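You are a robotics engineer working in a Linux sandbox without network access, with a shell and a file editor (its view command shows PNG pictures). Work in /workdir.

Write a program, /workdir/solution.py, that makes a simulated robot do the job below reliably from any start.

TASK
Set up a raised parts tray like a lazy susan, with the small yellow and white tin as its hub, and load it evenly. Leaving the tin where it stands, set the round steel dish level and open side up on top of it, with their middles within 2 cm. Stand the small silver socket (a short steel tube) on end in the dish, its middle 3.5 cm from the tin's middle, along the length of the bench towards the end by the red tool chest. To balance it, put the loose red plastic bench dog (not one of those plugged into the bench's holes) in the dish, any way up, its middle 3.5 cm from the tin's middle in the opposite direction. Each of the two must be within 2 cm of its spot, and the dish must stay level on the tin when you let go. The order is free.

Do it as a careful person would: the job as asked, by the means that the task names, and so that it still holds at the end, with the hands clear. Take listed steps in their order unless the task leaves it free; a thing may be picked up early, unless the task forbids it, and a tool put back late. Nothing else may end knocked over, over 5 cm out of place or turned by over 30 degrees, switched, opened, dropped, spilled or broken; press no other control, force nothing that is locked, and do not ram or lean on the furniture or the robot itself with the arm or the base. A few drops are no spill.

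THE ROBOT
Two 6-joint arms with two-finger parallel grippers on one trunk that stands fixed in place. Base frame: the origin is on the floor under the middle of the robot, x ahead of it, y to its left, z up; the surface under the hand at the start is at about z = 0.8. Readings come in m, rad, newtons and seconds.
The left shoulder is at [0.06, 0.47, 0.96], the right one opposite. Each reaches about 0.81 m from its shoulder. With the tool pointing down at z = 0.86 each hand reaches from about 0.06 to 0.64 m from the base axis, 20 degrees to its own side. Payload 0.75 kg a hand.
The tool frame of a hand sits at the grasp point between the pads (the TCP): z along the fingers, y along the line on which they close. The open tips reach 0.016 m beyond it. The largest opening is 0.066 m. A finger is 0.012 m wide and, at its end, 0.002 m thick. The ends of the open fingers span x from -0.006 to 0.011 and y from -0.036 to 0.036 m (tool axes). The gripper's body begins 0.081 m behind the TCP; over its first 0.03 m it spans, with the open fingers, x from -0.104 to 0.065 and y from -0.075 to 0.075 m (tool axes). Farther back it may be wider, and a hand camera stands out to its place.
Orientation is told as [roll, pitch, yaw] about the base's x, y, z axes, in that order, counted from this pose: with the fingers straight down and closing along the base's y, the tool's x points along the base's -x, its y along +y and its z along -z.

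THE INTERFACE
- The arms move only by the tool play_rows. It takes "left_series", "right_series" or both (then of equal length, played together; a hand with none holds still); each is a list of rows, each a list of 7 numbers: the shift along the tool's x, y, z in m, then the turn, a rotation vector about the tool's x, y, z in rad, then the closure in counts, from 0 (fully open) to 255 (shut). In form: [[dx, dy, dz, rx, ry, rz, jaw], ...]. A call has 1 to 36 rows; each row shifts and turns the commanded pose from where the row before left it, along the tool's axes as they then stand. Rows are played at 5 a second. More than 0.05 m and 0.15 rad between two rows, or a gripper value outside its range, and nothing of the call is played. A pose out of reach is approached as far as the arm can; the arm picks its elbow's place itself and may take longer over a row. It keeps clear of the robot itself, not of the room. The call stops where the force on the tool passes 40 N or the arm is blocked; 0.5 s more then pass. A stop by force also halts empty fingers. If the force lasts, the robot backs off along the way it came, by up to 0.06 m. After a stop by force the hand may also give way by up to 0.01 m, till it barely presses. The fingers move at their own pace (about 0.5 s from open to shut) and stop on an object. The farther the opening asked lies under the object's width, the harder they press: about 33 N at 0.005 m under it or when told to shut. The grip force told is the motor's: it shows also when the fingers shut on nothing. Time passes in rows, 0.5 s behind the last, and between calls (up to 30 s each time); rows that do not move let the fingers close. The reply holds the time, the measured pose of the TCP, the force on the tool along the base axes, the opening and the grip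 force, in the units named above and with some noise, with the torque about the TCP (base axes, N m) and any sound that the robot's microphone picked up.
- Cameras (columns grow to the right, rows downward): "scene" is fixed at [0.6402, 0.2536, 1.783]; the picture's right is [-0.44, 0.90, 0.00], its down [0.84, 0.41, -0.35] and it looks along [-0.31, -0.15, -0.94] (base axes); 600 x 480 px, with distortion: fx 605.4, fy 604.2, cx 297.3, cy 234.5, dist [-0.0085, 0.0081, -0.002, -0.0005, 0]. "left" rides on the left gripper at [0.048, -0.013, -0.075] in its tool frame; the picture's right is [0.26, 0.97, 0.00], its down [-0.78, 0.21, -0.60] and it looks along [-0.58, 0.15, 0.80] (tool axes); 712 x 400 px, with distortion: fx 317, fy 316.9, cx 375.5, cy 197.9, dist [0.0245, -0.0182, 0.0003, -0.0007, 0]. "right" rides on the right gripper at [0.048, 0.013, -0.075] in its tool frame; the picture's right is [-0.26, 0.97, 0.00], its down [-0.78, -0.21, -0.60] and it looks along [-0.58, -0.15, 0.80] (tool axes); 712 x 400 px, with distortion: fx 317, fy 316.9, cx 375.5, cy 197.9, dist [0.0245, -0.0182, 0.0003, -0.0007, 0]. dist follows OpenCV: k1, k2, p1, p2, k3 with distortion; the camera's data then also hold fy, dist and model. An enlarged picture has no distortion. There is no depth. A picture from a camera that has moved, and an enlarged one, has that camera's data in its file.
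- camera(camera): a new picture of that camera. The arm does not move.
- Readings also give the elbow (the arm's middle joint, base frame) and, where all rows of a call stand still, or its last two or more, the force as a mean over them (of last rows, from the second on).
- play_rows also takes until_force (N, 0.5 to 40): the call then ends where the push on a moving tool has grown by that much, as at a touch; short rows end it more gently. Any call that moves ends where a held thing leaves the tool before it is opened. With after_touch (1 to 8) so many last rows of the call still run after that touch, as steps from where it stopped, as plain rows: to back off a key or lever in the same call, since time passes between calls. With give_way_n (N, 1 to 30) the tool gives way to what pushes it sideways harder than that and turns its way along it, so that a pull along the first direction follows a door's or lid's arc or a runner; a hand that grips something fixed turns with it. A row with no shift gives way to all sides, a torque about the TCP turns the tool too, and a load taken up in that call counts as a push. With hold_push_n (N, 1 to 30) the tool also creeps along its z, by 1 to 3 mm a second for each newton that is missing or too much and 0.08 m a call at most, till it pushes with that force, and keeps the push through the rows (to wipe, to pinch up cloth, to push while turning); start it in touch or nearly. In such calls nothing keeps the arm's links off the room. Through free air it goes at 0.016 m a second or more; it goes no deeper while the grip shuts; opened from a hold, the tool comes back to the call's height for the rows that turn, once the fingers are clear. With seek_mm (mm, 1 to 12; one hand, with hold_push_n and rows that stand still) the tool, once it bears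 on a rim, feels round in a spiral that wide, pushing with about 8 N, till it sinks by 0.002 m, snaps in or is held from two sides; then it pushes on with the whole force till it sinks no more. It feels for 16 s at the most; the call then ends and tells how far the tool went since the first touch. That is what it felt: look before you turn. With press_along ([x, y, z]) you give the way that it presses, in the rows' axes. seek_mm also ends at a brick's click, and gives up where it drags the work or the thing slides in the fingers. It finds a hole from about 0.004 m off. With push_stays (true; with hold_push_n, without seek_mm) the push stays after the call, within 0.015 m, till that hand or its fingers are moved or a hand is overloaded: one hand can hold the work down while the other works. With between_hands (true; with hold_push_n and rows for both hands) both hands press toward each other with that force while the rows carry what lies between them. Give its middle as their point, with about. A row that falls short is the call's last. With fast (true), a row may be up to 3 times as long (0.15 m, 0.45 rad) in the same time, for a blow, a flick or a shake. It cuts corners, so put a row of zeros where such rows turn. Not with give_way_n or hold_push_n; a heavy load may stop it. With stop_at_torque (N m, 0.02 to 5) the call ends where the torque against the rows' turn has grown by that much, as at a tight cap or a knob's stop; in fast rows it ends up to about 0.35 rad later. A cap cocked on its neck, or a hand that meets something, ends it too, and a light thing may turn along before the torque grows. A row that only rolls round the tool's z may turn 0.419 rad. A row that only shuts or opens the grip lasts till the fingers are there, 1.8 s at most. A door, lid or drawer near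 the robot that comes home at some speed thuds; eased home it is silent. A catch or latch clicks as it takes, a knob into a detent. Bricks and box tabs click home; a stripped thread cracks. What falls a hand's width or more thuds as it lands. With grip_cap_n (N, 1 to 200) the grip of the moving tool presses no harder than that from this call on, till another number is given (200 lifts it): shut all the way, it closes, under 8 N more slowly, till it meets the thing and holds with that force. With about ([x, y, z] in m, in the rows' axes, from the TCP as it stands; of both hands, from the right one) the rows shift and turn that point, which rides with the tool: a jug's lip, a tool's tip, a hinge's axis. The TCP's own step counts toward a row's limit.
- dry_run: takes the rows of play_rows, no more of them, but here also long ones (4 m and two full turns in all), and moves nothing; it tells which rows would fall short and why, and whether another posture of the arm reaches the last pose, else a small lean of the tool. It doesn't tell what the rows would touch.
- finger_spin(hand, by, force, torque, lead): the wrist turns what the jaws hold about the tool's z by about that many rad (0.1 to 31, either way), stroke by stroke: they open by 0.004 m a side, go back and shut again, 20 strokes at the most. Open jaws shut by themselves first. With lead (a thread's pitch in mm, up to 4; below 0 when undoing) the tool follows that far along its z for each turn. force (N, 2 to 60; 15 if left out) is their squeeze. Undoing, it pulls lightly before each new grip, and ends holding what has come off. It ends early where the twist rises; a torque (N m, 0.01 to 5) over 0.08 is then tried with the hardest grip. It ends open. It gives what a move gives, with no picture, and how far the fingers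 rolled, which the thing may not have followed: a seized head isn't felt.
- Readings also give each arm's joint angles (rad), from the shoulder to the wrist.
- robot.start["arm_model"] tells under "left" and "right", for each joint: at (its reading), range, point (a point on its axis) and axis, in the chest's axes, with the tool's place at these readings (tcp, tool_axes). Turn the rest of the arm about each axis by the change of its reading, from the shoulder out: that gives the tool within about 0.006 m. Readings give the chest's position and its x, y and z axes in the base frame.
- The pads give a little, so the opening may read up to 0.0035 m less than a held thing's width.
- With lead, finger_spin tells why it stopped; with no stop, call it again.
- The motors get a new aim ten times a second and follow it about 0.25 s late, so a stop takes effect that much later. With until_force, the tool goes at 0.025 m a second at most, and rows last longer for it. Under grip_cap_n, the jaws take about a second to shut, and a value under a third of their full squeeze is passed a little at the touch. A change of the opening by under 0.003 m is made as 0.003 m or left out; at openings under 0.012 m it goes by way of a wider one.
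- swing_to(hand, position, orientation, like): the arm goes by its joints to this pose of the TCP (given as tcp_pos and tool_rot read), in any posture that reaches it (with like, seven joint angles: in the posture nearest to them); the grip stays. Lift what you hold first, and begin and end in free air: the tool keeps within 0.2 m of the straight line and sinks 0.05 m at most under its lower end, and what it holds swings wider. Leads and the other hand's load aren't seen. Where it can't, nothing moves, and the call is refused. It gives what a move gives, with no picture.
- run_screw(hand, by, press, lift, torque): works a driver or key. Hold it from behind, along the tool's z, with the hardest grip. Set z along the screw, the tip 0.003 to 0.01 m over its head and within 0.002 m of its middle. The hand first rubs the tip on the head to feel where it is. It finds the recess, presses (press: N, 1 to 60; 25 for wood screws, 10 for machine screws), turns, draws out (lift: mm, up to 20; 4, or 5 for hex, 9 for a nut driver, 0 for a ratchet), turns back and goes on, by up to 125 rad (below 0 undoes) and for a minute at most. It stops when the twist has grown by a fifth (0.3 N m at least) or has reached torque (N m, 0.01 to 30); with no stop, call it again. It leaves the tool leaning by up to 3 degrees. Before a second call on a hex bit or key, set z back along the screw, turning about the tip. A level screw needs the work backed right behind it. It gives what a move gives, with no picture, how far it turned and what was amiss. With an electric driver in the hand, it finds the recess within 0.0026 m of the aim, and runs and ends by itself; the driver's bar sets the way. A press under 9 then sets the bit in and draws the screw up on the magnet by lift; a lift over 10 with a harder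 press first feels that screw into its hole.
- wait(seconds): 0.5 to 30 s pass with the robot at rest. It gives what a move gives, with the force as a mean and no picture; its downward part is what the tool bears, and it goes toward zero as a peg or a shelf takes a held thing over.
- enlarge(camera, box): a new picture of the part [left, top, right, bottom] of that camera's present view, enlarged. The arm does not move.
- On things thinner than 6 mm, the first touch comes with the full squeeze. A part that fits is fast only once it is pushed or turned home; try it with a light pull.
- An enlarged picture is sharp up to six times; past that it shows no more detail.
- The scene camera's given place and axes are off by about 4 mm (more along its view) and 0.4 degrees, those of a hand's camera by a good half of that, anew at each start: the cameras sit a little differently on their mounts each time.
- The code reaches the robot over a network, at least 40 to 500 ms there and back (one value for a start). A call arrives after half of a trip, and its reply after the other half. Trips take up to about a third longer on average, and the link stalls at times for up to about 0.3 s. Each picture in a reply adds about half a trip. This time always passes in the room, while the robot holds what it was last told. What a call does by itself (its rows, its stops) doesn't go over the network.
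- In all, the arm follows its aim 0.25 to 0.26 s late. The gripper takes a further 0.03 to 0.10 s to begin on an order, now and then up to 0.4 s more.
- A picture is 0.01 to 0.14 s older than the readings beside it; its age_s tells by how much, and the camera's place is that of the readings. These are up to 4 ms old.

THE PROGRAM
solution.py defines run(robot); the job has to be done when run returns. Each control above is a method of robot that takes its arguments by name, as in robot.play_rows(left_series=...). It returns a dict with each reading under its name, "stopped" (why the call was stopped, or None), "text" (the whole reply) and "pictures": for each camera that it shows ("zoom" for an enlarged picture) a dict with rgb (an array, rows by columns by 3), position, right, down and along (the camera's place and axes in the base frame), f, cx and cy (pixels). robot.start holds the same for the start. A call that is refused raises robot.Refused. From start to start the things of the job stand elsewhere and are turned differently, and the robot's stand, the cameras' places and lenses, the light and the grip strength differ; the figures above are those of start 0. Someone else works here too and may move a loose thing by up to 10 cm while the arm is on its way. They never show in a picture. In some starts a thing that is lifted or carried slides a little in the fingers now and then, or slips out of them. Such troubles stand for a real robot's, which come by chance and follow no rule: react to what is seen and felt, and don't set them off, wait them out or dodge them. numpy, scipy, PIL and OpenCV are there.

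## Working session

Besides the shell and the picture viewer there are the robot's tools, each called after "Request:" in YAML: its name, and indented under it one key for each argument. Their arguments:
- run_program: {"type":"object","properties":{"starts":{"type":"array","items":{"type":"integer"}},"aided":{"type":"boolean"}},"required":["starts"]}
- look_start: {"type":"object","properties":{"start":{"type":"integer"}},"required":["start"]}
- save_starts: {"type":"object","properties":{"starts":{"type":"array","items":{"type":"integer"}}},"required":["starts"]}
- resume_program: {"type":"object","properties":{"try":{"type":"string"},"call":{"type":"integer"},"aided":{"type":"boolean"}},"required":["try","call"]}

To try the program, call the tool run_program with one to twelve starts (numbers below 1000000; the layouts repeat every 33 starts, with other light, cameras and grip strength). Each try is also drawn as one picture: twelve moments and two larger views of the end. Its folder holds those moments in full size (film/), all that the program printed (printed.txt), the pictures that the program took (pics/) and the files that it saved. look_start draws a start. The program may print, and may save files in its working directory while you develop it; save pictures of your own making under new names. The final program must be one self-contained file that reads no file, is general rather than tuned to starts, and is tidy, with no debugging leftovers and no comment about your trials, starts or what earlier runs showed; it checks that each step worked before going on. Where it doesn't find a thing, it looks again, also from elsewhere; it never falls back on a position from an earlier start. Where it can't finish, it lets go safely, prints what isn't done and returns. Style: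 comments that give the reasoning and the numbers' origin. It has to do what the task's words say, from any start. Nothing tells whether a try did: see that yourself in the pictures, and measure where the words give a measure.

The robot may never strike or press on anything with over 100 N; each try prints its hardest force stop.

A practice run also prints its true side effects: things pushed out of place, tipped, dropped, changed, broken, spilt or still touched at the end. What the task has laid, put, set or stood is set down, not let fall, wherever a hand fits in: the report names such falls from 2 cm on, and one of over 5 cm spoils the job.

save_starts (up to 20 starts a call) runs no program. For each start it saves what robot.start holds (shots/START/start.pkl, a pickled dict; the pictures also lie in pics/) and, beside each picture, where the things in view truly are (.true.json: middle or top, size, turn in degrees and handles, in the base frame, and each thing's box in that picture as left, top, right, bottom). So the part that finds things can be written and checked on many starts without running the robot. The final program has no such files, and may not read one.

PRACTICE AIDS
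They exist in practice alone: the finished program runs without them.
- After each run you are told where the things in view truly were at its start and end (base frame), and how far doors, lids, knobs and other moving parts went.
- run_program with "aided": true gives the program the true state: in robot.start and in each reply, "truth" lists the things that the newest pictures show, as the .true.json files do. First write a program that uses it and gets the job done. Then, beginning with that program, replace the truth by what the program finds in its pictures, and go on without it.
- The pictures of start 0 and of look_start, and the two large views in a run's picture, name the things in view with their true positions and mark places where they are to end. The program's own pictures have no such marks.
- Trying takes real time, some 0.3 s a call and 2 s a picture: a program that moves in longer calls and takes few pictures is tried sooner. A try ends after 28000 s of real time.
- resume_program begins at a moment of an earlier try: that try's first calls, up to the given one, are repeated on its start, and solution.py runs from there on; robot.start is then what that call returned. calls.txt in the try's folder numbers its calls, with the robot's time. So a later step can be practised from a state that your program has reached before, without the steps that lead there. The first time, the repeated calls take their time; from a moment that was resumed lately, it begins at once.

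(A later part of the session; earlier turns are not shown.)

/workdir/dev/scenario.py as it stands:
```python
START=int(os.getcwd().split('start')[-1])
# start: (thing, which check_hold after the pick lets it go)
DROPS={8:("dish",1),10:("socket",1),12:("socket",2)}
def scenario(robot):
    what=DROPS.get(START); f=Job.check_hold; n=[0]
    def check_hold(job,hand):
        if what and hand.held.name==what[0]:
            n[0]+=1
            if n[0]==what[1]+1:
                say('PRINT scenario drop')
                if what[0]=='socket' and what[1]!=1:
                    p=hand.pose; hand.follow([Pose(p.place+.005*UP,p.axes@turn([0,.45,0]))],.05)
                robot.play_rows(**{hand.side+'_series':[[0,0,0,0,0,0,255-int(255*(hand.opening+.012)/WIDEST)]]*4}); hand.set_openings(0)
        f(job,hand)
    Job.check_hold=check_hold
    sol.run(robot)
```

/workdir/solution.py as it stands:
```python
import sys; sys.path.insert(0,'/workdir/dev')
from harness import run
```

```bash
cd /workdir && ls -la . src dev && wc -l src/* && cat dev/build.py dev/harness.py dev/brief.sh
```

```text
.:
total 40
drwxr-xr-x  9 agent agent 4096 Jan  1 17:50 .
drwxr-xr-x 22 root  root  4096 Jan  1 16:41 ..
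drwxr-xr-x  3 agent agent 4096 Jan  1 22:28 dev
drwxr-xr-x  2 agent agent 4096 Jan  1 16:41 pics
drwxr-xr-x 61 agent agent 4096 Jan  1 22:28 runs
drwxr-xr-x 82 agent agent 4096 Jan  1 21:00 shots
-rw-r--r--  1 agent agent   70 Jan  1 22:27 solution.py
drwxr-xr-x  2 agent agent 4096 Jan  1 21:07 src
drwxr-xr-x  3 agent agent 4096 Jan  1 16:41 start0
drwxr-xr-x  2 agent agent 4096 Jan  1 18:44 view

dev:
total 67368
drwxr-xr-x 3 agent agent     4096 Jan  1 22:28 .
drwxr-xr-x 9 agent agent     4096 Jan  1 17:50 ..
drwxr-xr-x 2 agent agent     4096 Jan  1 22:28 __pycache__
-rw-r--r-- 1 agent agent     3988 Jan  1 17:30 base.py
-rwxr-xr-x 1 agent agent      195 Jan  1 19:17 brief.sh
-rw-r--r-- 1 agent agent      335 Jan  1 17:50 build.py
-rw-r--r-- 1 agent agent     1091 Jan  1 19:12 crop.py
-rw-r--r-- 1 agent agent     1306 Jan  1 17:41 fric.py
-rw-r--r-- 1 agent agent     6508 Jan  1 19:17 harness.py
-rw-r--r-- 1 agent agent      617 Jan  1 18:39 idn.py
-rw-r--r-- 1 agent agent      512 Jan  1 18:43 idn2.py
-rw-r--r-- 1 agent agent      931 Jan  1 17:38 kin.py
-rw-r--r-- 1 agent agent     1597 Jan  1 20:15 mkset.py
-rw-r--r-- 1 agent agent     1527 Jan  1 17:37 reg0.py
-rw-r--r-- 1 agent agent     3916 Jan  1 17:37 reg1.py
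-rw-r--r-- 1 agent agent      754 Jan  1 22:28 scenario.py
-rw-r--r-- 1 agent agent      814 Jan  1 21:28 scenario_drops.py
-rw-r--r-- 1 agent agent 68743006 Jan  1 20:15 set.pkl
-rw-r--r-- 1 agent agent      990 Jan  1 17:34 sheet.py
-rw-r--r-- 1 agent agent     2116 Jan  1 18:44 show.py
-rw-r--r-- 1 agent agent    78148 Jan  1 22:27 sol.py
-rw-r--r-- 1 agent agent      862 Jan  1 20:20 t_all.py
-rw-r--r-- 1 agent agent      763 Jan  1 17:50 t_coarse.py
-rw-r--r-- 1 agent agent     1460 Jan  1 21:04 t_col.py
-rw-r--r-- 1 agent agent      893 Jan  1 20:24 t_dog.py
-rw-r--r-- 1 agent agent      871 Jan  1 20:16 t_edge.py
-rw-r--r-- 1 agent agent     1215 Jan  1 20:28 t_false.py
-rw-r--r-- 1 agent agent     1407 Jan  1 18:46 t_hold.py
-rw-r--r-- 1 agent agent      879 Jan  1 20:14 t_indish.py
-rw-r--r-- 1 agent agent      610 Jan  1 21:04 t_light.py
-rw-r--r-- 1 agent agent      762 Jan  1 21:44 t_lying.py
-rw-r--r-- 1 agent agent      564 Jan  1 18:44 t_mask.py
-rw-r--r-- 1 agent agent      666 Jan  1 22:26 t_mem.py
-rw-r--r-- 1 agent agent     1668 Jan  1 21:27 t_plan.py
-rw-r--r-- 1 agent agent     1302 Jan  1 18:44 t_prof.py
-rw-r--r-- 1 agent agent     1115 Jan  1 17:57 t_reg.py
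-rw-r--r-- 1 agent agent     1090 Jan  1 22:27 t_sight.py
-rw-r--r-- 1 agent agent     1801 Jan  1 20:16 t_sock.py
-rw-r--r-- 1 agent agent     1206 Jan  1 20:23 t_tin.py
-rw-r--r-- 1 agent agent     2123 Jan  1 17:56 tips.py

src:
total 92
drwxr-xr-x 2 agent agent  4096 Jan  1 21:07 .
drwxr-xr-x 9 agent agent  4096 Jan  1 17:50 ..
-rw-r--r-- 1 agent agent 11744 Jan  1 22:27 1_geometry.py
-rw-r--r-- 1 agent agent 23412 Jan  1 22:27 2_vision.py
-rw-r--r-- 1 agent agent 10700 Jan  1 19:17 3_arm.py
-rw-r--r-- 1 agent agent  9940 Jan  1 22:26 4_plan.py
-rw-r--r-- 1 agent agent 22344 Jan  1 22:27 5_job.py
  277 src/1_geometry.py
  418 src/2_vision.py
  196 src/3_arm.py
  188 src/4_plan.py
  428 src/5_job.py
 1507 total
import glob,sys
src='\n\n'.join(open(f).read().rstrip('\n')+'\n' for f in sorted(glob.glob('/workdir/src/[0-9]_*.py')))
open('/workdir/dev/sol.py','w').write(src)
if len(sys.argv)>1:
    open('/workdir/solution.py','w').write(src if sys.argv[1]=='final' else "import sys; sys.path.insert(0,'/workdir/dev')\nfrom harness import run\n")
"""Runs dev/sol.py with recording: trace.txt (text), log.pkl (pictures, fits, truth)."""
import sys, os, time, pickle, traceback, shutil, importlib.util
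import numpy as np, cv2
shutil.copy('/workdir/dev/sol.py','sol_used.txt')
spec=importlib.util.spec_from_file_location('sol','/workdir/dev/sol.py'); sol=importlib.util.module_from_spec(spec); sys.modules['sol']=sol; spec.loader.exec_module(sol)
from sol import *
np.set_printoptions(precision=1,suppress=True,linewidth=200)
N=dict(dish='steel parts dish',tin='small wax polish tin',socket='thirteen millimetre socket',dog='bench dog')
LOG=[]; OUT=open('trace.txt','w'); S=dict(truth={},t=0,pic=0,calls=0,depth=0)
def say(*a): print(f"[{S['t']:5.1f} c{S['calls']} p{S['pic']}]",*a,file=OUT,flush=True)
def mm(v): return np.round(np.asarray(v)*1e3,1)
HANDS=[]
class Rec:
    def __init__(s,robot): s.r=robot; s.start=robot.start; s.Refused=robot.Refused; s.note(robot.start)
    def note(s,r):
        S['t']=r.get('time',S['t'])
        for t in r.get('truth',[]):
            o=S['truth'].get(t['name']); held=[h.held.name for h in HANDS if h.held]
            if o and t['name'] in N.values() and t['name'] not in [N[n] for n in held] and (np.linalg.norm(np.array(t['centre'])-o['centre'])>0.004 or abs(t['tilt']-o['tilt'])>6):
                say('MOVED',t['name'],o['centre'],'->',t['centre'],'tilt',t['tilt'],'since pic',o['at'])
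            S['truth'][t['name']]=dict(t,at=S['pic'])
    def __getattr__(s,name):
        def call(**kw):
            r=getattr(s.r,name)(**kw); S['calls']+=1
            if r.get('pictures'):
                S['pic']+=1; k,p=next(iter(r['pictures'].items()))
                s.note(r); LOG.append(dict(kind='pic',n=S['pic'],cam=kw.get('camera'),zoom=k=='zoom',pic=dict(p,rgb=cv2.imencode('.png',np.asarray(p['rgb']))[1]),truth=dict(S['truth']),t=S['t']))
            else: s.note(r)
            if r.get('stopped'): say('STOPPED',r['stopped'])
            for line in r['text'].split('\n'):
                if 'sound' in line or 'heard' in line: say('SOUND',line)
            return r
        return call
def truth(name):
    t=S['truth'].get(N[name]); return t
def tdesc(th):
    t=truth(th.name)
    o=f"{th.name} fit {th.fit:.2f} at {mm(th.place)} foot {mm(th.foot)} lean {np.degrees(th.lean):.1f}"
    if t: o+=f" | true{'' if t['at']==S['pic'] else '(old)'} d {mm(th.place-t['centre'])} foot {t['foot_top_z'][0]*1e3:.0f} tilt {t['tilt']}"
    return o
def wrap(obj,name,after,before=None):
    f=getattr(obj,name)
    def g(*a,**k):
        b=before(*a,**k) if before else None
        r=f(*a,**k); after(r,b,*a,**k); return r
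    setattr(obj,name,g)
wrap(Hand,'__init__',lambda r,b,h,*a:HANDS.append(h))
def rec_fit(th,tag,views): LOG.append(dict(kind='fit',n=S['pic'],tag=tag,name=th.name,place=th.place,axes=th.axes,fit=th.fit,cam=(views[-1].pose.place,views[-1].pose.axes)))
def enter(*a,**k): S['depth']+=1
def a_rest(r,b,name,views,*a,**k): S['depth']-=1; say('  rest',tdesc(r)); rec_fit(r,'rest',views)
def a_ref(r,b,thing,views,*a,**k):
    if not S['depth']: say('  fit',tdesc(r),'moved',mm(r.place-thing.place),f'{np.degrees(r.angle_to(thing)):.1f}'); rec_fit(r,'fit',views)
wrap(sol,'fit_resting',a_rest,enter); wrap(sol,'refine',a_ref)
def a_look(r,b,h,*a,**k):
    say(f' look {h.side} located {h.located} pose {mm(h.pose.place)} jump {mm(h.pose.place-b.place)} {np.degrees(h.pose.angle_to(b)):.1f}deg errors {mm(h.errors)}')
    LOG.append(dict(kind='look',n=S['pic'],side=h.side,located=h.located,pose=(h.pose.place,h.pose.axes),mount=(h.mount.place,h.mount.axes),opening=h.opening,joints=h.joints,errors=h.errors,held=h.held and (h.held.name,h.held.place,h.held.axes)))
wrap(Hand,'look',a_look,lambda h,*a,**k:h.pose)
def a_follow(r,b,h,poses,*a,**k):
    say(f' follow {h.side} n {len(poses)} to {mm(poses[-1].place)} err {mm(h.pose.place-poses[-1].place)} {np.degrees(h.pose.angle_to(poses[-1])):.1f}deg q {np.round(h.joints,2).tolist()} sag {mm(h.sag).round().astype(int).tolist()}')
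    LOG.append(dict(kind='move',side=h.side,before=b,goal=h.angles(poses),joints=h.joints,aim=h.inverse([h.aim])[0],sag=h.sag,held=h.held and h.held.name))
wrap(Hand,'follow',a_follow,lambda h,*a,**k:(h.joints,h.inverse([h.aim])[0]))
wrap(Hand,'set_openings',lambda r,b,h,*o,**k:say(f' jaw {h.side} {o[-1]*1e3:.0f} -> {h.opening*1e3:.1f} force {h.squeeze} shift {mm(h.pose.place-b.place)}'),lambda h,*a,**k:h.pose)
def a_hold(r,b,job,h,*a,**k):
    if not h.held: return
    t=truth(h.held.name); o=''
    if t and 'off' in S:
        loc=h.pose.to_local(np.array(t['centre'])+S['off']); o=f"true {mm(loc)} err {mm(h.held.place-loc)} tilt {t['tilt']} foot {t['foot_top_z'][0]}"
    say(f'  HELD {h.held.name} {mm(h.held.place)} lean {np.degrees(h.pose.carry(h.held).lean):.0f} width {h.opening*1e3:.1f} |',o)
def a_survey(r,b,job):
    if 'off' not in S and truth('tin') and 'tin' in job.things: S['off']=(job.things['tin'].place-truth('tin')['centre'])*[1,1,0]
    say('SURVEYED',' '.join(f"{t.name} {t.fit:.2f}"+(f" {mm(t.place-truth(t.name)['centre']-S['off'])}" if truth(t.name) and 'off' in S else f" at {mm(t.place)}") for t in job.things.values()))
wrap(Job,'survey',a_survey)
wrap(Job,'check_tin',lambda r,b,job:say('TIN moved',mm(job.things['tin'].place-b.place),f"fit {job.things['tin'].fit:.2f}",'err',mm(job.things['tin'].place-truth('tin')['centre']-S['off']) if 'off' in S else ''),lambda job:job.things['tin'])
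wrap(Job,'withdraw',lambda *a:None,lambda job,h:h.held and say('RELEASE',h.held.name,f"foot over support {mm(h.pose.carry(h.held).foot-job.things[h.held.name].foot)}"))
wrap(Job,'check_hold',a_hold)
def a_plan(p,b,job):
    if p: say(f'PLAN {p.thing.name} {p.hand.side} cost {p.cost:.2f} spot {mm(p.spot)} tilt {np.degrees(np.arccos(-p.grasp.tool.axes[2,2])):.0f} width {p.grasp.width}')
wrap(Job,'next_plan',a_plan)
for n in ('pick','set_down','peer'): wrap(Job,n,lambda *a,**k:None,lambda *a,n=n,**k:say(n.upper()))
def both(*a): say('PRINT',*a); print(*a)
sol.print=both
def run(robot):
    t=time.time(); c=time.process_time()
    try:
        if os.path.exists('/workdir/dev/scenario.py'):
            g=dict(globals()); exec(open('/workdir/dev/scenario.py').read(),g); g['scenario'](Rec(robot))
        else: sol.run(Rec(robot))
    except Exception: say(traceback.format_exc()); print(traceback.format_exc()[-600:])
    finally:
        pickle.dump(LOG,open('log.pkl','wb')); print(f"sim {S['t']:.0f}s real {time.time()-t:.0f}s cpu {time.process_time()-c:.0f}s pics {S['pic']}")
#!/bin/bash
for d in /workdir/runs/$1*; do echo "== $d"; grep -E 'SURVEYED|PLAN|HELD|TIN|RELEASE|PRINT|STOP|SOUND|MOVED|Error|located False' $d/trace.txt | sed 's/ pose .*//' | cut -c1-190; done
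```

```bash
cd /workdir && cat src/1_geometry.py src/3_arm.py
```

```text
"""Set the steel dish on the tin, then load it with the bench dog and the socket.

The program works in rounds: survey the bench, pick the next thing that is not
at its spot, plan a grasp and a set-down that are in reach and clear of
everything else, and carry them out. Every round begins with a new survey, so a
thing that was moved, has slipped or stands badly is simply dealt with again.

The arms' readings are off by several degrees and millimetres. The wood of the
bench top corrects them: the scene camera maps its grain, and each picture of a
hand camera is matched to that map. All places below are in the map's frame,
which is the base frame as the scene camera gives it. Units are m and rad.
"""
import copy
import functools
import itertools
from dataclasses import dataclass, field, replace

import cv2
import numpy as np
from scipy.optimize import approx_fprime, least_squares
from scipy.spatial.transform import Rotation

BENCH = 0.80                         # height of the bench top
UP = np.array([0.0, 0.0, 1.0])
FINGERS_DOWN = np.diag([-1.0, 1.0, -1.0])    # the tool's axes at roll = pitch = yaw = 0

# The task's measures.
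SPOT_RADIUS = 0.035
TOLERANCE = 0.02

# Sizes of the things, measured in close-up pictures.
TIN_RADIUS, TIN_HEIGHT = 0.037, 0.072
STICKER_RADIUS, STICKER_HEIGHT = 0.011, 0.069     # the yellow dot on the tin's lid
LABEL_HEIGHT = 0.0075                             # where its label begins, with a yellow band
DISH_RADIUS, DISH_HEIGHT = 0.075, 0.042
FLOOR_RADIUS, FLOOR_HEIGHT = 0.063, 0.014         # the dish's floor lies on a thick foot
BEAD, SHEET = 0.0018, 0.002                       # the radius of its rolled rim; its wall's thickness
WALL_SLOPE = np.arctan2(DISH_RADIUS - BEAD - FLOOR_RADIUS, DISH_HEIGHT - FLOOR_HEIGHT)
SOCKET_RADIUS, SOCKET_HEIGHT, BORE_RADIUS = 0.009, 0.028, 0.0069
HEAD = np.array([0.044, 0.027, 0.016])            # the dog is this block on a round peg
PEG_RADIUS, DOG_HEIGHT = 0.0095, 0.041
HEAD_MIDDLE = UP * (DOG_HEIGHT - HEAD[2]) / 2

# The gripper, from the robot's description.
WIDEST = 0.066
PINCH = np.array([0.003, 0, 0.011])  # the fingers toe in, so they hold here, 5 mm behind their tips
PLAY = 0.024                         # the fingers open this much wider than the thing
WRIST = 0.2                          # from the wrist's middle to the TCP (arm model)


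class Setback(Exception):
    """A step did not work out; the next round starts again from a survey."""


def turn(vector):
    """Rotation matrices of rotation vectors."""
    return Rotation.from_rotvec(vector).as_matrix()


def turn_vector(matrix):
    return Rotation.from_matrix(matrix).as_rotvec()


def unit(vector):
    return vector / (np.linalg.norm(vector, axis=-1, keepdims=True) + 1e-12)


def apart(a, b):
    """Horizontal distance."""
    return np.linalg.norm((np.asarray(a) - b)[..., :2], axis=-1)


def ramp(value, low, high):
    return np.clip((value - low) / (high - low), 0, 1)


def blur(image, sigma):
    return cv2.GaussianBlur(image, (0, 0), sigma)


def attitude(yaw, tilt=0.0, roll=0.0):
    """Tool axes: fingers down, tilted forward about the closing line, rolled sideways, yawed."""
    return turn(yaw * UP) @ turn([roll, 0, 0]) @ turn([0, -tilt, 0]) @ FINGERS_DOWN


@dataclass
class Pose:
    """A place, and three axes as the columns of a matrix."""
    place: np.ndarray
    axes: np.ndarray = field(default_factory=lambda: np.eye(3))

    def to_world(self, points):
        return self.place + np.asarray(points) @ self.axes.T

    def to_local(self, points):
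        return (np.asarray(points) - self.place) @ self.axes

    def carry(self, local):
        """Where a pose given in this frame lies in the world."""
        return replace(local, place=self.to_world(local.place), axes=self.axes @ local.axes)

    def relative(self, pose):
        """A world pose as seen from this frame."""
        return replace(pose, place=self.to_local(pose.place), axes=self.axes.T @ pose.axes)

    def inverse(self):
        return Pose(-self.place @ self.axes, self.axes.T)

    def shifted(self, shift):
        return replace(self, place=self.place + shift)

    def backed(self, distance):
        return self.shifted(-distance * self.axes[:, 2])

    def angle_to(self, other):
        return np.linalg.norm(turn_vector(self.axes.T @ other.axes))


def stacked(poses):
    return np.array([pose.place for pose in poses]), np.array([pose.axes for pose in poses])


def placed(points, places, axes):
    """Local points at each of many poses."""
    return places[:, None] + points @ axes.transpose(0, 2, 1)


def ring(radius, height, count=24):
    """A closed circle about the z axis, anticlockwise from above."""
    angle = np.linspace(0, 2 * np.pi, count + 1)
    return np.stack([radius * np.cos(angle), radius * np.sin(angle), np.full(count + 1, height)], -1)


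def block(half_x, half_y, low, high):
    return np.array([[x, y, z] for x in (-half_x, half_x) for y in (-half_y, half_y) for z in (low, high)])


def rod(radius, low, high, count=12):
    return np.vstack([ring(radius, low, count), ring(radius, high, count)])


# Each thing as convex parts about its middle, with its own z along its axis.
# The dog's head has rounded corners, hence two blocks that each fall short by 2 mm.
PARTS = {
    "tin": [rod(TIN_RADIUS, -TIN_HEIGHT / 2, TIN_HEIGHT / 2)],
    "dish": [np.vstack([ring(DISH_RADIUS, DISH_HEIGHT / 2), ring(FLOOR_RADIUS, -DISH_HEIGHT / 2)])],
    "socket": [rod(SOCKET_RADIUS, -SOCKET_HEIGHT / 2, SOCKET_HEIGHT / 2)],
    "dog": [np.vstack([block(HEAD[0] / 2 - x, HEAD[1] / 2 - y, DOG_HEIGHT / 2 - HEAD[2], DOG_HEIGHT / 2)
                       for x, y in ((0, 0.002), (0.002, 0))]),
            rod(PEG_RADIUS, -DOG_HEIGHT / 2, DOG_HEIGHT / 2 - HEAD[2])],
}

# How each thing can rest, as a turn from upright. The dog: on its peg, on its head, on a
# long side, on a short side, or leaning on a short side's edge and the peg's end.
RESTS = {
    "tin": [[0, 0, 0]],
    "dish": [[0, 0, 0]],
    "socket": [[0, 0, 0], [np.pi / 2, 0, 0]],
    "dog": [[0, 0, 0], [np.pi, 0, 0], [np.pi / 2, 0, 0], [0, np.pi / 2, 0],
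            [0, np.pi / 2 - np.arctan2(HEAD[0] / 2 - PEG_RADIUS, DOG_HEIGHT - HEAD[2]), 0]],
}

# For each thing: the fit that an unrelated pattern can reach, and the fit of a plain view of the thing.
# In the dish the socket has no wood round it to stand out from, so both are lower there.
FITS = {"dish": (0.4, 0.6), "tin": (0.35, 0.5), "dog": (0.65, 0.8),
        "socket": (0.65, 0.87), "socket in the dish": (0.48, 0.68)}


def rod_distance(points, radius, low, high):
    radial = np.hypot(points[..., 0], points[..., 1]) - radius
    axial = np.abs(points[..., 2] - (low + high) / 2) - (high - low) / 2
    return np.hypot(np.maximum(radial, 0), np.maximum(axial, 0)) + np.minimum(np.maximum(radial, axial), 0)


@dataclass
class Thing(Pose):
    """One of the four things at a pose (of its middle), and how well a picture bore that out."""
    name: str = ""
    fit: float = 0.0

    @classmethod
    def resting(cls, name, where, support, rest=(0, 0, 0), yaw=0.0):
        return cls(np.array([where[0], where[1], 0.0]), turn(yaw * UP) @ turn(rest), name).set_on(support)

    def set_on(self, support):
        return self.shifted(UP * (support - self.foot))

    @property
    def points(self):
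        return self.to_world(np.vstack(PARTS[self.name]))

    @property
    def foot(self):
        return self.points[:, 2].min()

    @property
    def top(self):
        return self.points[:, 2].max()

    @property
    def is_raised(self):
        """Whether it stands on the tin or in the dish."""
        return self.foot > BENCH + 0.005

    @property
    def lean(self):
        """Angle between the thing's axis and the vertical, either way up."""
        return np.arccos(min(1.0, abs(self.axes[2, 2])))

    @property
    def certainty(self):
        """The fit on the scale of FITS, from 0 to 1."""
        low, high = FITS["socket in the dish" if self.name == "socket" and self.is_raised else self.name]
        return (self.fit - low) / (high - low)

    def distance(self, points):
        """From the thing's surface to each point; below zero inside."""
        local = self.to_local(points)
        if self.name == "tin":
            return rod_distance(local, TIN_RADIUS, -TIN_HEIGHT / 2, TIN_HEIGHT / 2)
        if self.name == "socket":
            return rod_distance(local, SOCKET_RADIUS, -SOCKET_HEIGHT / 2, SOCKET_HEIGHT / 2)
        if self.name == "dog":
            over = np.abs(local - HEAD_MIDDLE) - HEAD / 2
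            head = np.linalg.norm(np.maximum(over, 0), axis=-1) + np.minimum(over.max(-1), 0)
            return np.minimum(head, rod_distance(local, PEG_RADIUS, -DOG_HEIGHT / 2, HEAD_MIDDLE[2]))
        # The dish: its foot, and its wall as a thin cone from the floor's edge to the rim.
        floor = FLOOR_HEIGHT - DISH_HEIGHT / 2
        wall = np.array([DISH_RADIUS - BEAD - FLOOR_RADIUS, DISH_HEIGHT - FLOOR_HEIGHT])
        section = np.stack([np.hypot(local[..., 0], local[..., 1]) - FLOOR_RADIUS, local[..., 2] - floor], -1)
        nearest = np.clip(section @ wall / (wall @ wall), 0, 1)[..., None] * wall
        return np.minimum(np.linalg.norm(section - nearest, axis=-1) - 0.001,
                          rod_distance(local, FLOOR_RADIUS, -DISH_HEIGHT / 2, floor))


# A finger's sections, measured in side views: place along the tool's z, half width,
# and how far its inner and outer faces lie beyond half the opening.
FINGER = np.array([[0.016, 0.005, 0.000, 0.002], [0.008, 0.008, 0.000, 0.005], [0.000, 0.010, 0.001, 0.009],
                   [-0.010, 0.013, 0.002, 0.013], [-0.020, 0.016, 0.002, 0.017], [-0.030, 0.019, 0.003, 0.022],
                   [-0.042, 0.026, 0.004, 0.025], [-0.055, 0.029, 0.005, 0.025]])


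def finger_points(opening, side):
    return np.array([[PINCH[0] + x * half, side * (opening / 2 + face), z] for z, half, inner, outer in FINGER
                     for x in (-1, 0, 1) for face in (inner, outer)])


def fingertip_outline(opening, side):
    """A fingertip's silhouette as its own hand's camera sees it (fitted to that camera's pictures)."""
    corners = np.array([[12.2, 15.1, -8.4], [8.2, 0.4, 16.0], [-1.9, 0.3, 16.0], [-10.9, 2.9, -8.4]]) / 1000
    line = np.vstack([np.linspace(a, b, 16, endpoint=False) for a, b in zip(corners, corners[1:])])
    return (line + [0, opening / 2, 0]) * [1, side, 1]


def sheet_points(xs, ys, z):
    return np.array([[x, y, z] for x in xs for y in ys])


# The faces of the hand's body that look towards the fingertips, from the same side views.
BODY = np.vstack([
    sheet_points((-0.02, 0, 0.02), np.linspace(-0.078, 0.078, 11), -0.067),       # finger rail
    sheet_points((-0.038, 0.032), np.linspace(-0.078, 0.078, 7), -0.088),         # its back plate
    sheet_points((0.04, 0.054, 0.065), (-0.024, -0.008, 0.008, 0.024), -0.072),   # camera
    sheet_points((-0.117, -0.1), (-0.027, 0, 0.027), -0.097),                     # bracket opposite it
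    sheet_points((-0.08, -0.06), (-0.027, 0, 0.027), -0.108),
    ring(0.04, -0.14, 8), ring(0.045, -WRIST, 8)])                                # wrist


def hand_points(opening):
    return np.vstack([finger_points(opening, 1), finger_points(opening, -1), BODY])


def finger_hulls(opening, side):
    """Two convex bodies that cover a finger in its own hand's pictures: its blade and its holder."""
    blade = [[PINCH[0] + x * half, inner, z] for z, half, inner, _ in FINGER for x in (-1, 1)] + [[0.0165, 0.031, -0.035]]
    holder = [[x, y, z] for x in (-0.03, 0.022) for y in (0.008, 0.036) for z in (-0.04, -0.06)]
    return [(np.array(part) + [0, opening / 2, 0]) * [1, side, 1] for part in (blade, holder)]
class Hand:
    """One arm: its geometry, its moves, and its camera.

    Its six angles are the azimuth, the upper arm's lean from the vertical, the elbow's bend,
    the forearm's roll, the wrist's pitch and the tool's spin. Angles are those that the
    motors read; poses are true ones, in the map's frame.
    """

    # The arm's errors are an offset of each joint and a shift of the map against the base.
    # How large they may be at first, and how much they may change from look to look:
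    FIRST_DOUBT = np.array([20, 15, 15, 50, 30, 50, 10, 10, 4]) / 1000
    DRIFT = np.array([2, 2, 2, 5, 5, 5, 0.5, 0.5, 0.5]) / 1000

    def __init__(self, robot, side, grain):
        self.robot, self.side, self.grain = robot, side, grain
        points = np.array(robot.start["arm_model"][side]["point"]) + robot.start["chest position"]
        self.shoulder = points[1]
        self.upper, self.fore = np.linalg.norm(points[[3, 5]] - points[[1, 3]], axis=1)
        self.errors, self.doubt = np.zeros(9), np.diag(self.FIRST_DOUBT ** 2)
        self.located = False             # whether the last look was matched to the map
        self.sag = np.zeros(6)           # what the joints trail beyond the usual, as under a load
        self.jaw = 0
        self.held = None                 # the thing in the fingers, in the tool's frame
        self.failures = []               # grasps that did not work out
        self.take(robot.start)
        self.aim = self.forward(self.joints)         # the commanded pose

        # The camera sits some 2 mm off its given place; the fingertips in its picture tell how.
        view = View(robot.start["pictures"][side])
        view.pose = self.forward(self.joints).relative(view.pose)
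        tips = [fingertip_outline(self.opening, finger) for finger in (1, -1)]
        shift, fit = search(lambda shifts, fineness: np.mean(
            [view.support(tip + shifts[:, None], 4 ** (1 - fineness))[0] for tip in tips], 0), np.full(3, 0.003), 12, 600)
        self.mount = view.pose.shifted(-shift * (fit > 0.45))

    def take(self, reply):
        axes = Rotation.from_euler("xyz", reply[self.side + "_tool_rot"]).as_matrix() @ FINGERS_DOWN
        self.joints = self.inverse([Pose(np.array(reply[self.side + "_tcp_pos"], float), axes)])[0]
        self.motors = reply[self.side + "_joint angles"]
        self.opening = reply[self.side + "_width"]
        self.squeeze = reply[self.side + "_finger_force"]

    def forward(self, angles):
        """The tool's pose for a flawless arm."""
        upper, fore = Rotation.from_euler("ZY", [angles[:2], [angles[0], angles[1] + angles[2]]]).as_matrix()
        axes = fore @ Rotation.from_euler("ZYZ", angles[3:]).as_matrix()
        return Pose(self.shoulder + self.upper * upper[:, 2] + self.fore * fore[:, 2] + WRIST * axes[:, 2], axes)

    def inverse(self, poses, shift=0):
        """A flawless arm's angles for each pose; its elbow is straight for those out of reach."""
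        places, axes = stacked(poses)
        wrist = places - shift - WRIST * axes[:, :, 2] - self.shoulder
        azimuth = np.arctan2(wrist[:, 1], wrist[:, 0])
        bend = np.arccos(np.clip((np.sum(wrist ** 2, 1) - self.upper ** 2 - self.fore ** 2)
                                 / (2 * self.upper * self.fore), -1, 1))
        lean = (np.arctan2(apart(wrist, 0), wrist[:, 2])
                - np.arctan2(self.fore * np.sin(bend), self.upper + self.fore * np.cos(bend)))
        forearm = Rotation.from_euler("ZY", np.stack([azimuth, lean + bend], -1))
        return np.column_stack([azimuth, lean, bend, (forearm.inv() * Rotation.from_matrix(axes)).as_euler("ZYZ")])

    def pose_with(self, errors):
        return self.forward(self.joints + errors[:6]).shifted(errors[6:])

    @property
    def pose(self):
        return self.pose_with(self.errors)

    def angles(self, poses):
        return self.inverse(poses, self.errors[6:]) - self.errors[:6]

    def strain(self, poses):
        """For each pose: 0 in an easy posture, rising to 1 at the edge of what the arm can do.

        The edges are the joints' ranges; a straight wrist, near which the arm sticks; and an elbow
        bent by under 0.45 rad, where its friction alone reads as the 40 N that stop a move.
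        """
        _, lean, bend, roll, pitch, spin = self.angles(poses).T
        return np.max([0 * lean, (lean - 1.2) / 0.2, (0.9 - bend) / 0.45, (bend - 2.5) / 0.3, (np.abs(roll) - 0.9) / 0.8,
                       (0.6 - pitch) / 0.35, (pitch - 1.9) / 0.25, (np.abs(spin) - 2.2) / 0.7], 0)

    def play(self, rows):
        """Play rows; a stop by force, a blocked arm or a lost load ends the step."""
        for first in range(0, len(rows), 36):
            reply = self.robot.play_rows(**{self.side + "_series": rows[first:first + 36]})
            self.take(reply)
            if reply["stopped"]:
                self.aim = self.forward(self.joints)
                raise Setback(f"the {self.side} arm was stopped: {reply['stopped']}")

    def swing(self, goal):
        """Go to a pose in free air. Unlike rows, this sets the commanded pose outright."""
        self.aim, self.sag = self.forward(self.angles([goal])[0]), np.zeros(6)
        self.take(self.robot.swing_to(
            hand=self.side, position=self.aim.place.tolist(), like=list(self.motors),
            orientation=Rotation.from_matrix(self.aim.axes @ FINGERS_DOWN).as_euler("xyz").tolist()))

    def dead_band(self, angles):
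        """The middle and half width of the range of command minus reading in which each joint stays put.

        Measured by moving each joint to and fro; the shoulder's weight and friction grow with the reach.
        """
        reach = self.upper * np.sin(angles[1]) + self.fore * np.sin(angles[1] + angles[2])
        return (np.array([0, 6 - 65 * reach, -8, 0, 0, 0]) / 1000 + self.sag,
                np.array([2.5, 4 + 37 * reach, 10, 4, 6, 3]) / 1000)

    def rows_to(self, angles, seconds=0.0):
        """Rows that take the command to these angles, each within the limits of 0.05 m and 0.15 rad."""
        goal = self.forward(angles)
        shift, twist = self.aim.to_local(goal.place), turn_vector(self.aim.axes.T @ goal.axes)
        count = int(max(5 * seconds, np.linalg.norm(shift) / 0.048, np.linalg.norm(twist) / 0.145)) + 1
        self.aim = goal
        return [[*(shift @ turn(twist * k / count) / count).tolist(), *(twist / count).tolist(), self.jaw]
                for k in range(count)]

    def follow(self, poses, speed, learn=0.6):
        """Go through poses at about this speed, with each joint's command ahead by its dead band."""
        now, rows = self.joints, []
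        lead = self.inverse([self.aim])[0] - now
        for angles in self.angles(poses):
            middle, half = self.dead_band(angles)
            way = np.sign(angles - now) * (np.abs(angles - now) > 0.002)      # the encoders' step is 1.5 mrad
            lead = np.where(way, middle + way * half, np.clip(lead, middle - half, middle + half))
            rows = rows or self.rows_to(now + lead)          # take up the slack first, so that all joints start together
            before, now = now, np.where(way, angles, now)
            rows += self.rows_to(now + lead, np.linalg.norm(self.forward(now).place - self.forward(before).place) / speed)
        self.play(rows)
        self.sag = np.clip(self.sag + learn * np.abs(way) * (now - self.joints), -0.03, 0.03)

    def move(self, goal, speed):
        """A short straight move, made good until it is within 2.5 mm; each move scatters by about 1 mm."""
        for _ in range(3):
            self.follow([goal], speed)
            if np.linalg.norm(self.pose.place - goal.place) < 0.0025:
                return

    def set_openings(self, *openings):
        """Put the fingers at these openings, one a row; the opening is linear in the counts.

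        First the command goes to the middle of each dead band. At the band's edge a joint creeps
        on by half a millimetre a second, and a hand that presses down would drop as it opens.
        """
        self.sag = np.zeros(6)
        rows = self.rows_to(self.joints + self.dead_band(self.joints)[0])
        for opening in openings:
            self.jaw = int(np.clip(np.rint(255 * (1 - opening / WIDEST)), 0, 255))
            rows.append([0, 0, 0, 0, 0, 0, self.jaw])
        self.play(rows)

    def grip(self, width):
        """Close in 4 mm steps, so that the first finger to touch slides the thing over and does not tip it.

        The last 13 mm go in one step: small steps there leave a thin wall in a weak grip.
        """
        self.set_openings(*np.arange(self.opening - 0.004, max(width - 0.002, 0.013), -0.004), 0)

    def let_go(self):
        self.held = None
        self.set_openings(*self.opening + np.linspace(PLAY / 4, PLAY, 4))

    @property
    def grips(self):
        """Whether the fingers squeeze something; the thinnest thing, the dish's wall, reads 2 mm."""
        return self.jaw == 255 and self.opening > 0.001

    def look(self):
        """A picture; where its wood matches the map, it also corrects the arm's pose."""
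        view = View(self.robot.camera(camera=self.side)["pictures"][self.side])
        view.pose = self.mount
        for finger in (1, -1):
            for hull in finger_hulls(self.opening, finger):
                view.hide(hull)
        view.pose = self.pose.carry(self.mount)
        # The pose is known to a degree or so once the arm was located, and to 6 degrees before.
        camera = self.grain.locate(view, (0.02, 0.004)) if self.located else None
        for spin in (0, -0.06, 0.06, -0.12, 0.12):
            if camera is None:
                guess = self.pose.carry(Pose(np.zeros(3), turn(spin * UP))).carry(self.mount)
                camera = self.grain.locate(view.seen_from(guess), (0.06, 0.02))
        self.located = camera is not None
        if self.located:
            view.pose = camera
            self.correct(camera.carry(self.mount.inverse()))
        return view

    def correct(self, true):
        """Share a measured pose out among the arm's errors (a step of a Kalman filter)."""
        def misses(errors):
            pose = self.pose_with(errors)
            return np.r_[pose.place - true.place, WRIST * turn_vector(pose.axes @ true.axes.T)]

        self.doubt = self.doubt + np.diag(self.DRIFT ** 2)
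        for _ in range(3):
            slopes = approx_fprime(self.errors, misses, 1e-6)
            gain = self.doubt @ slopes.T @ np.linalg.inv(slopes @ self.doubt @ slopes.T + 1e-8 * np.eye(6))
            self.errors = self.errors - gain @ misses(self.errors)
        self.doubt -= gain @ slopes @ self.doubt
```

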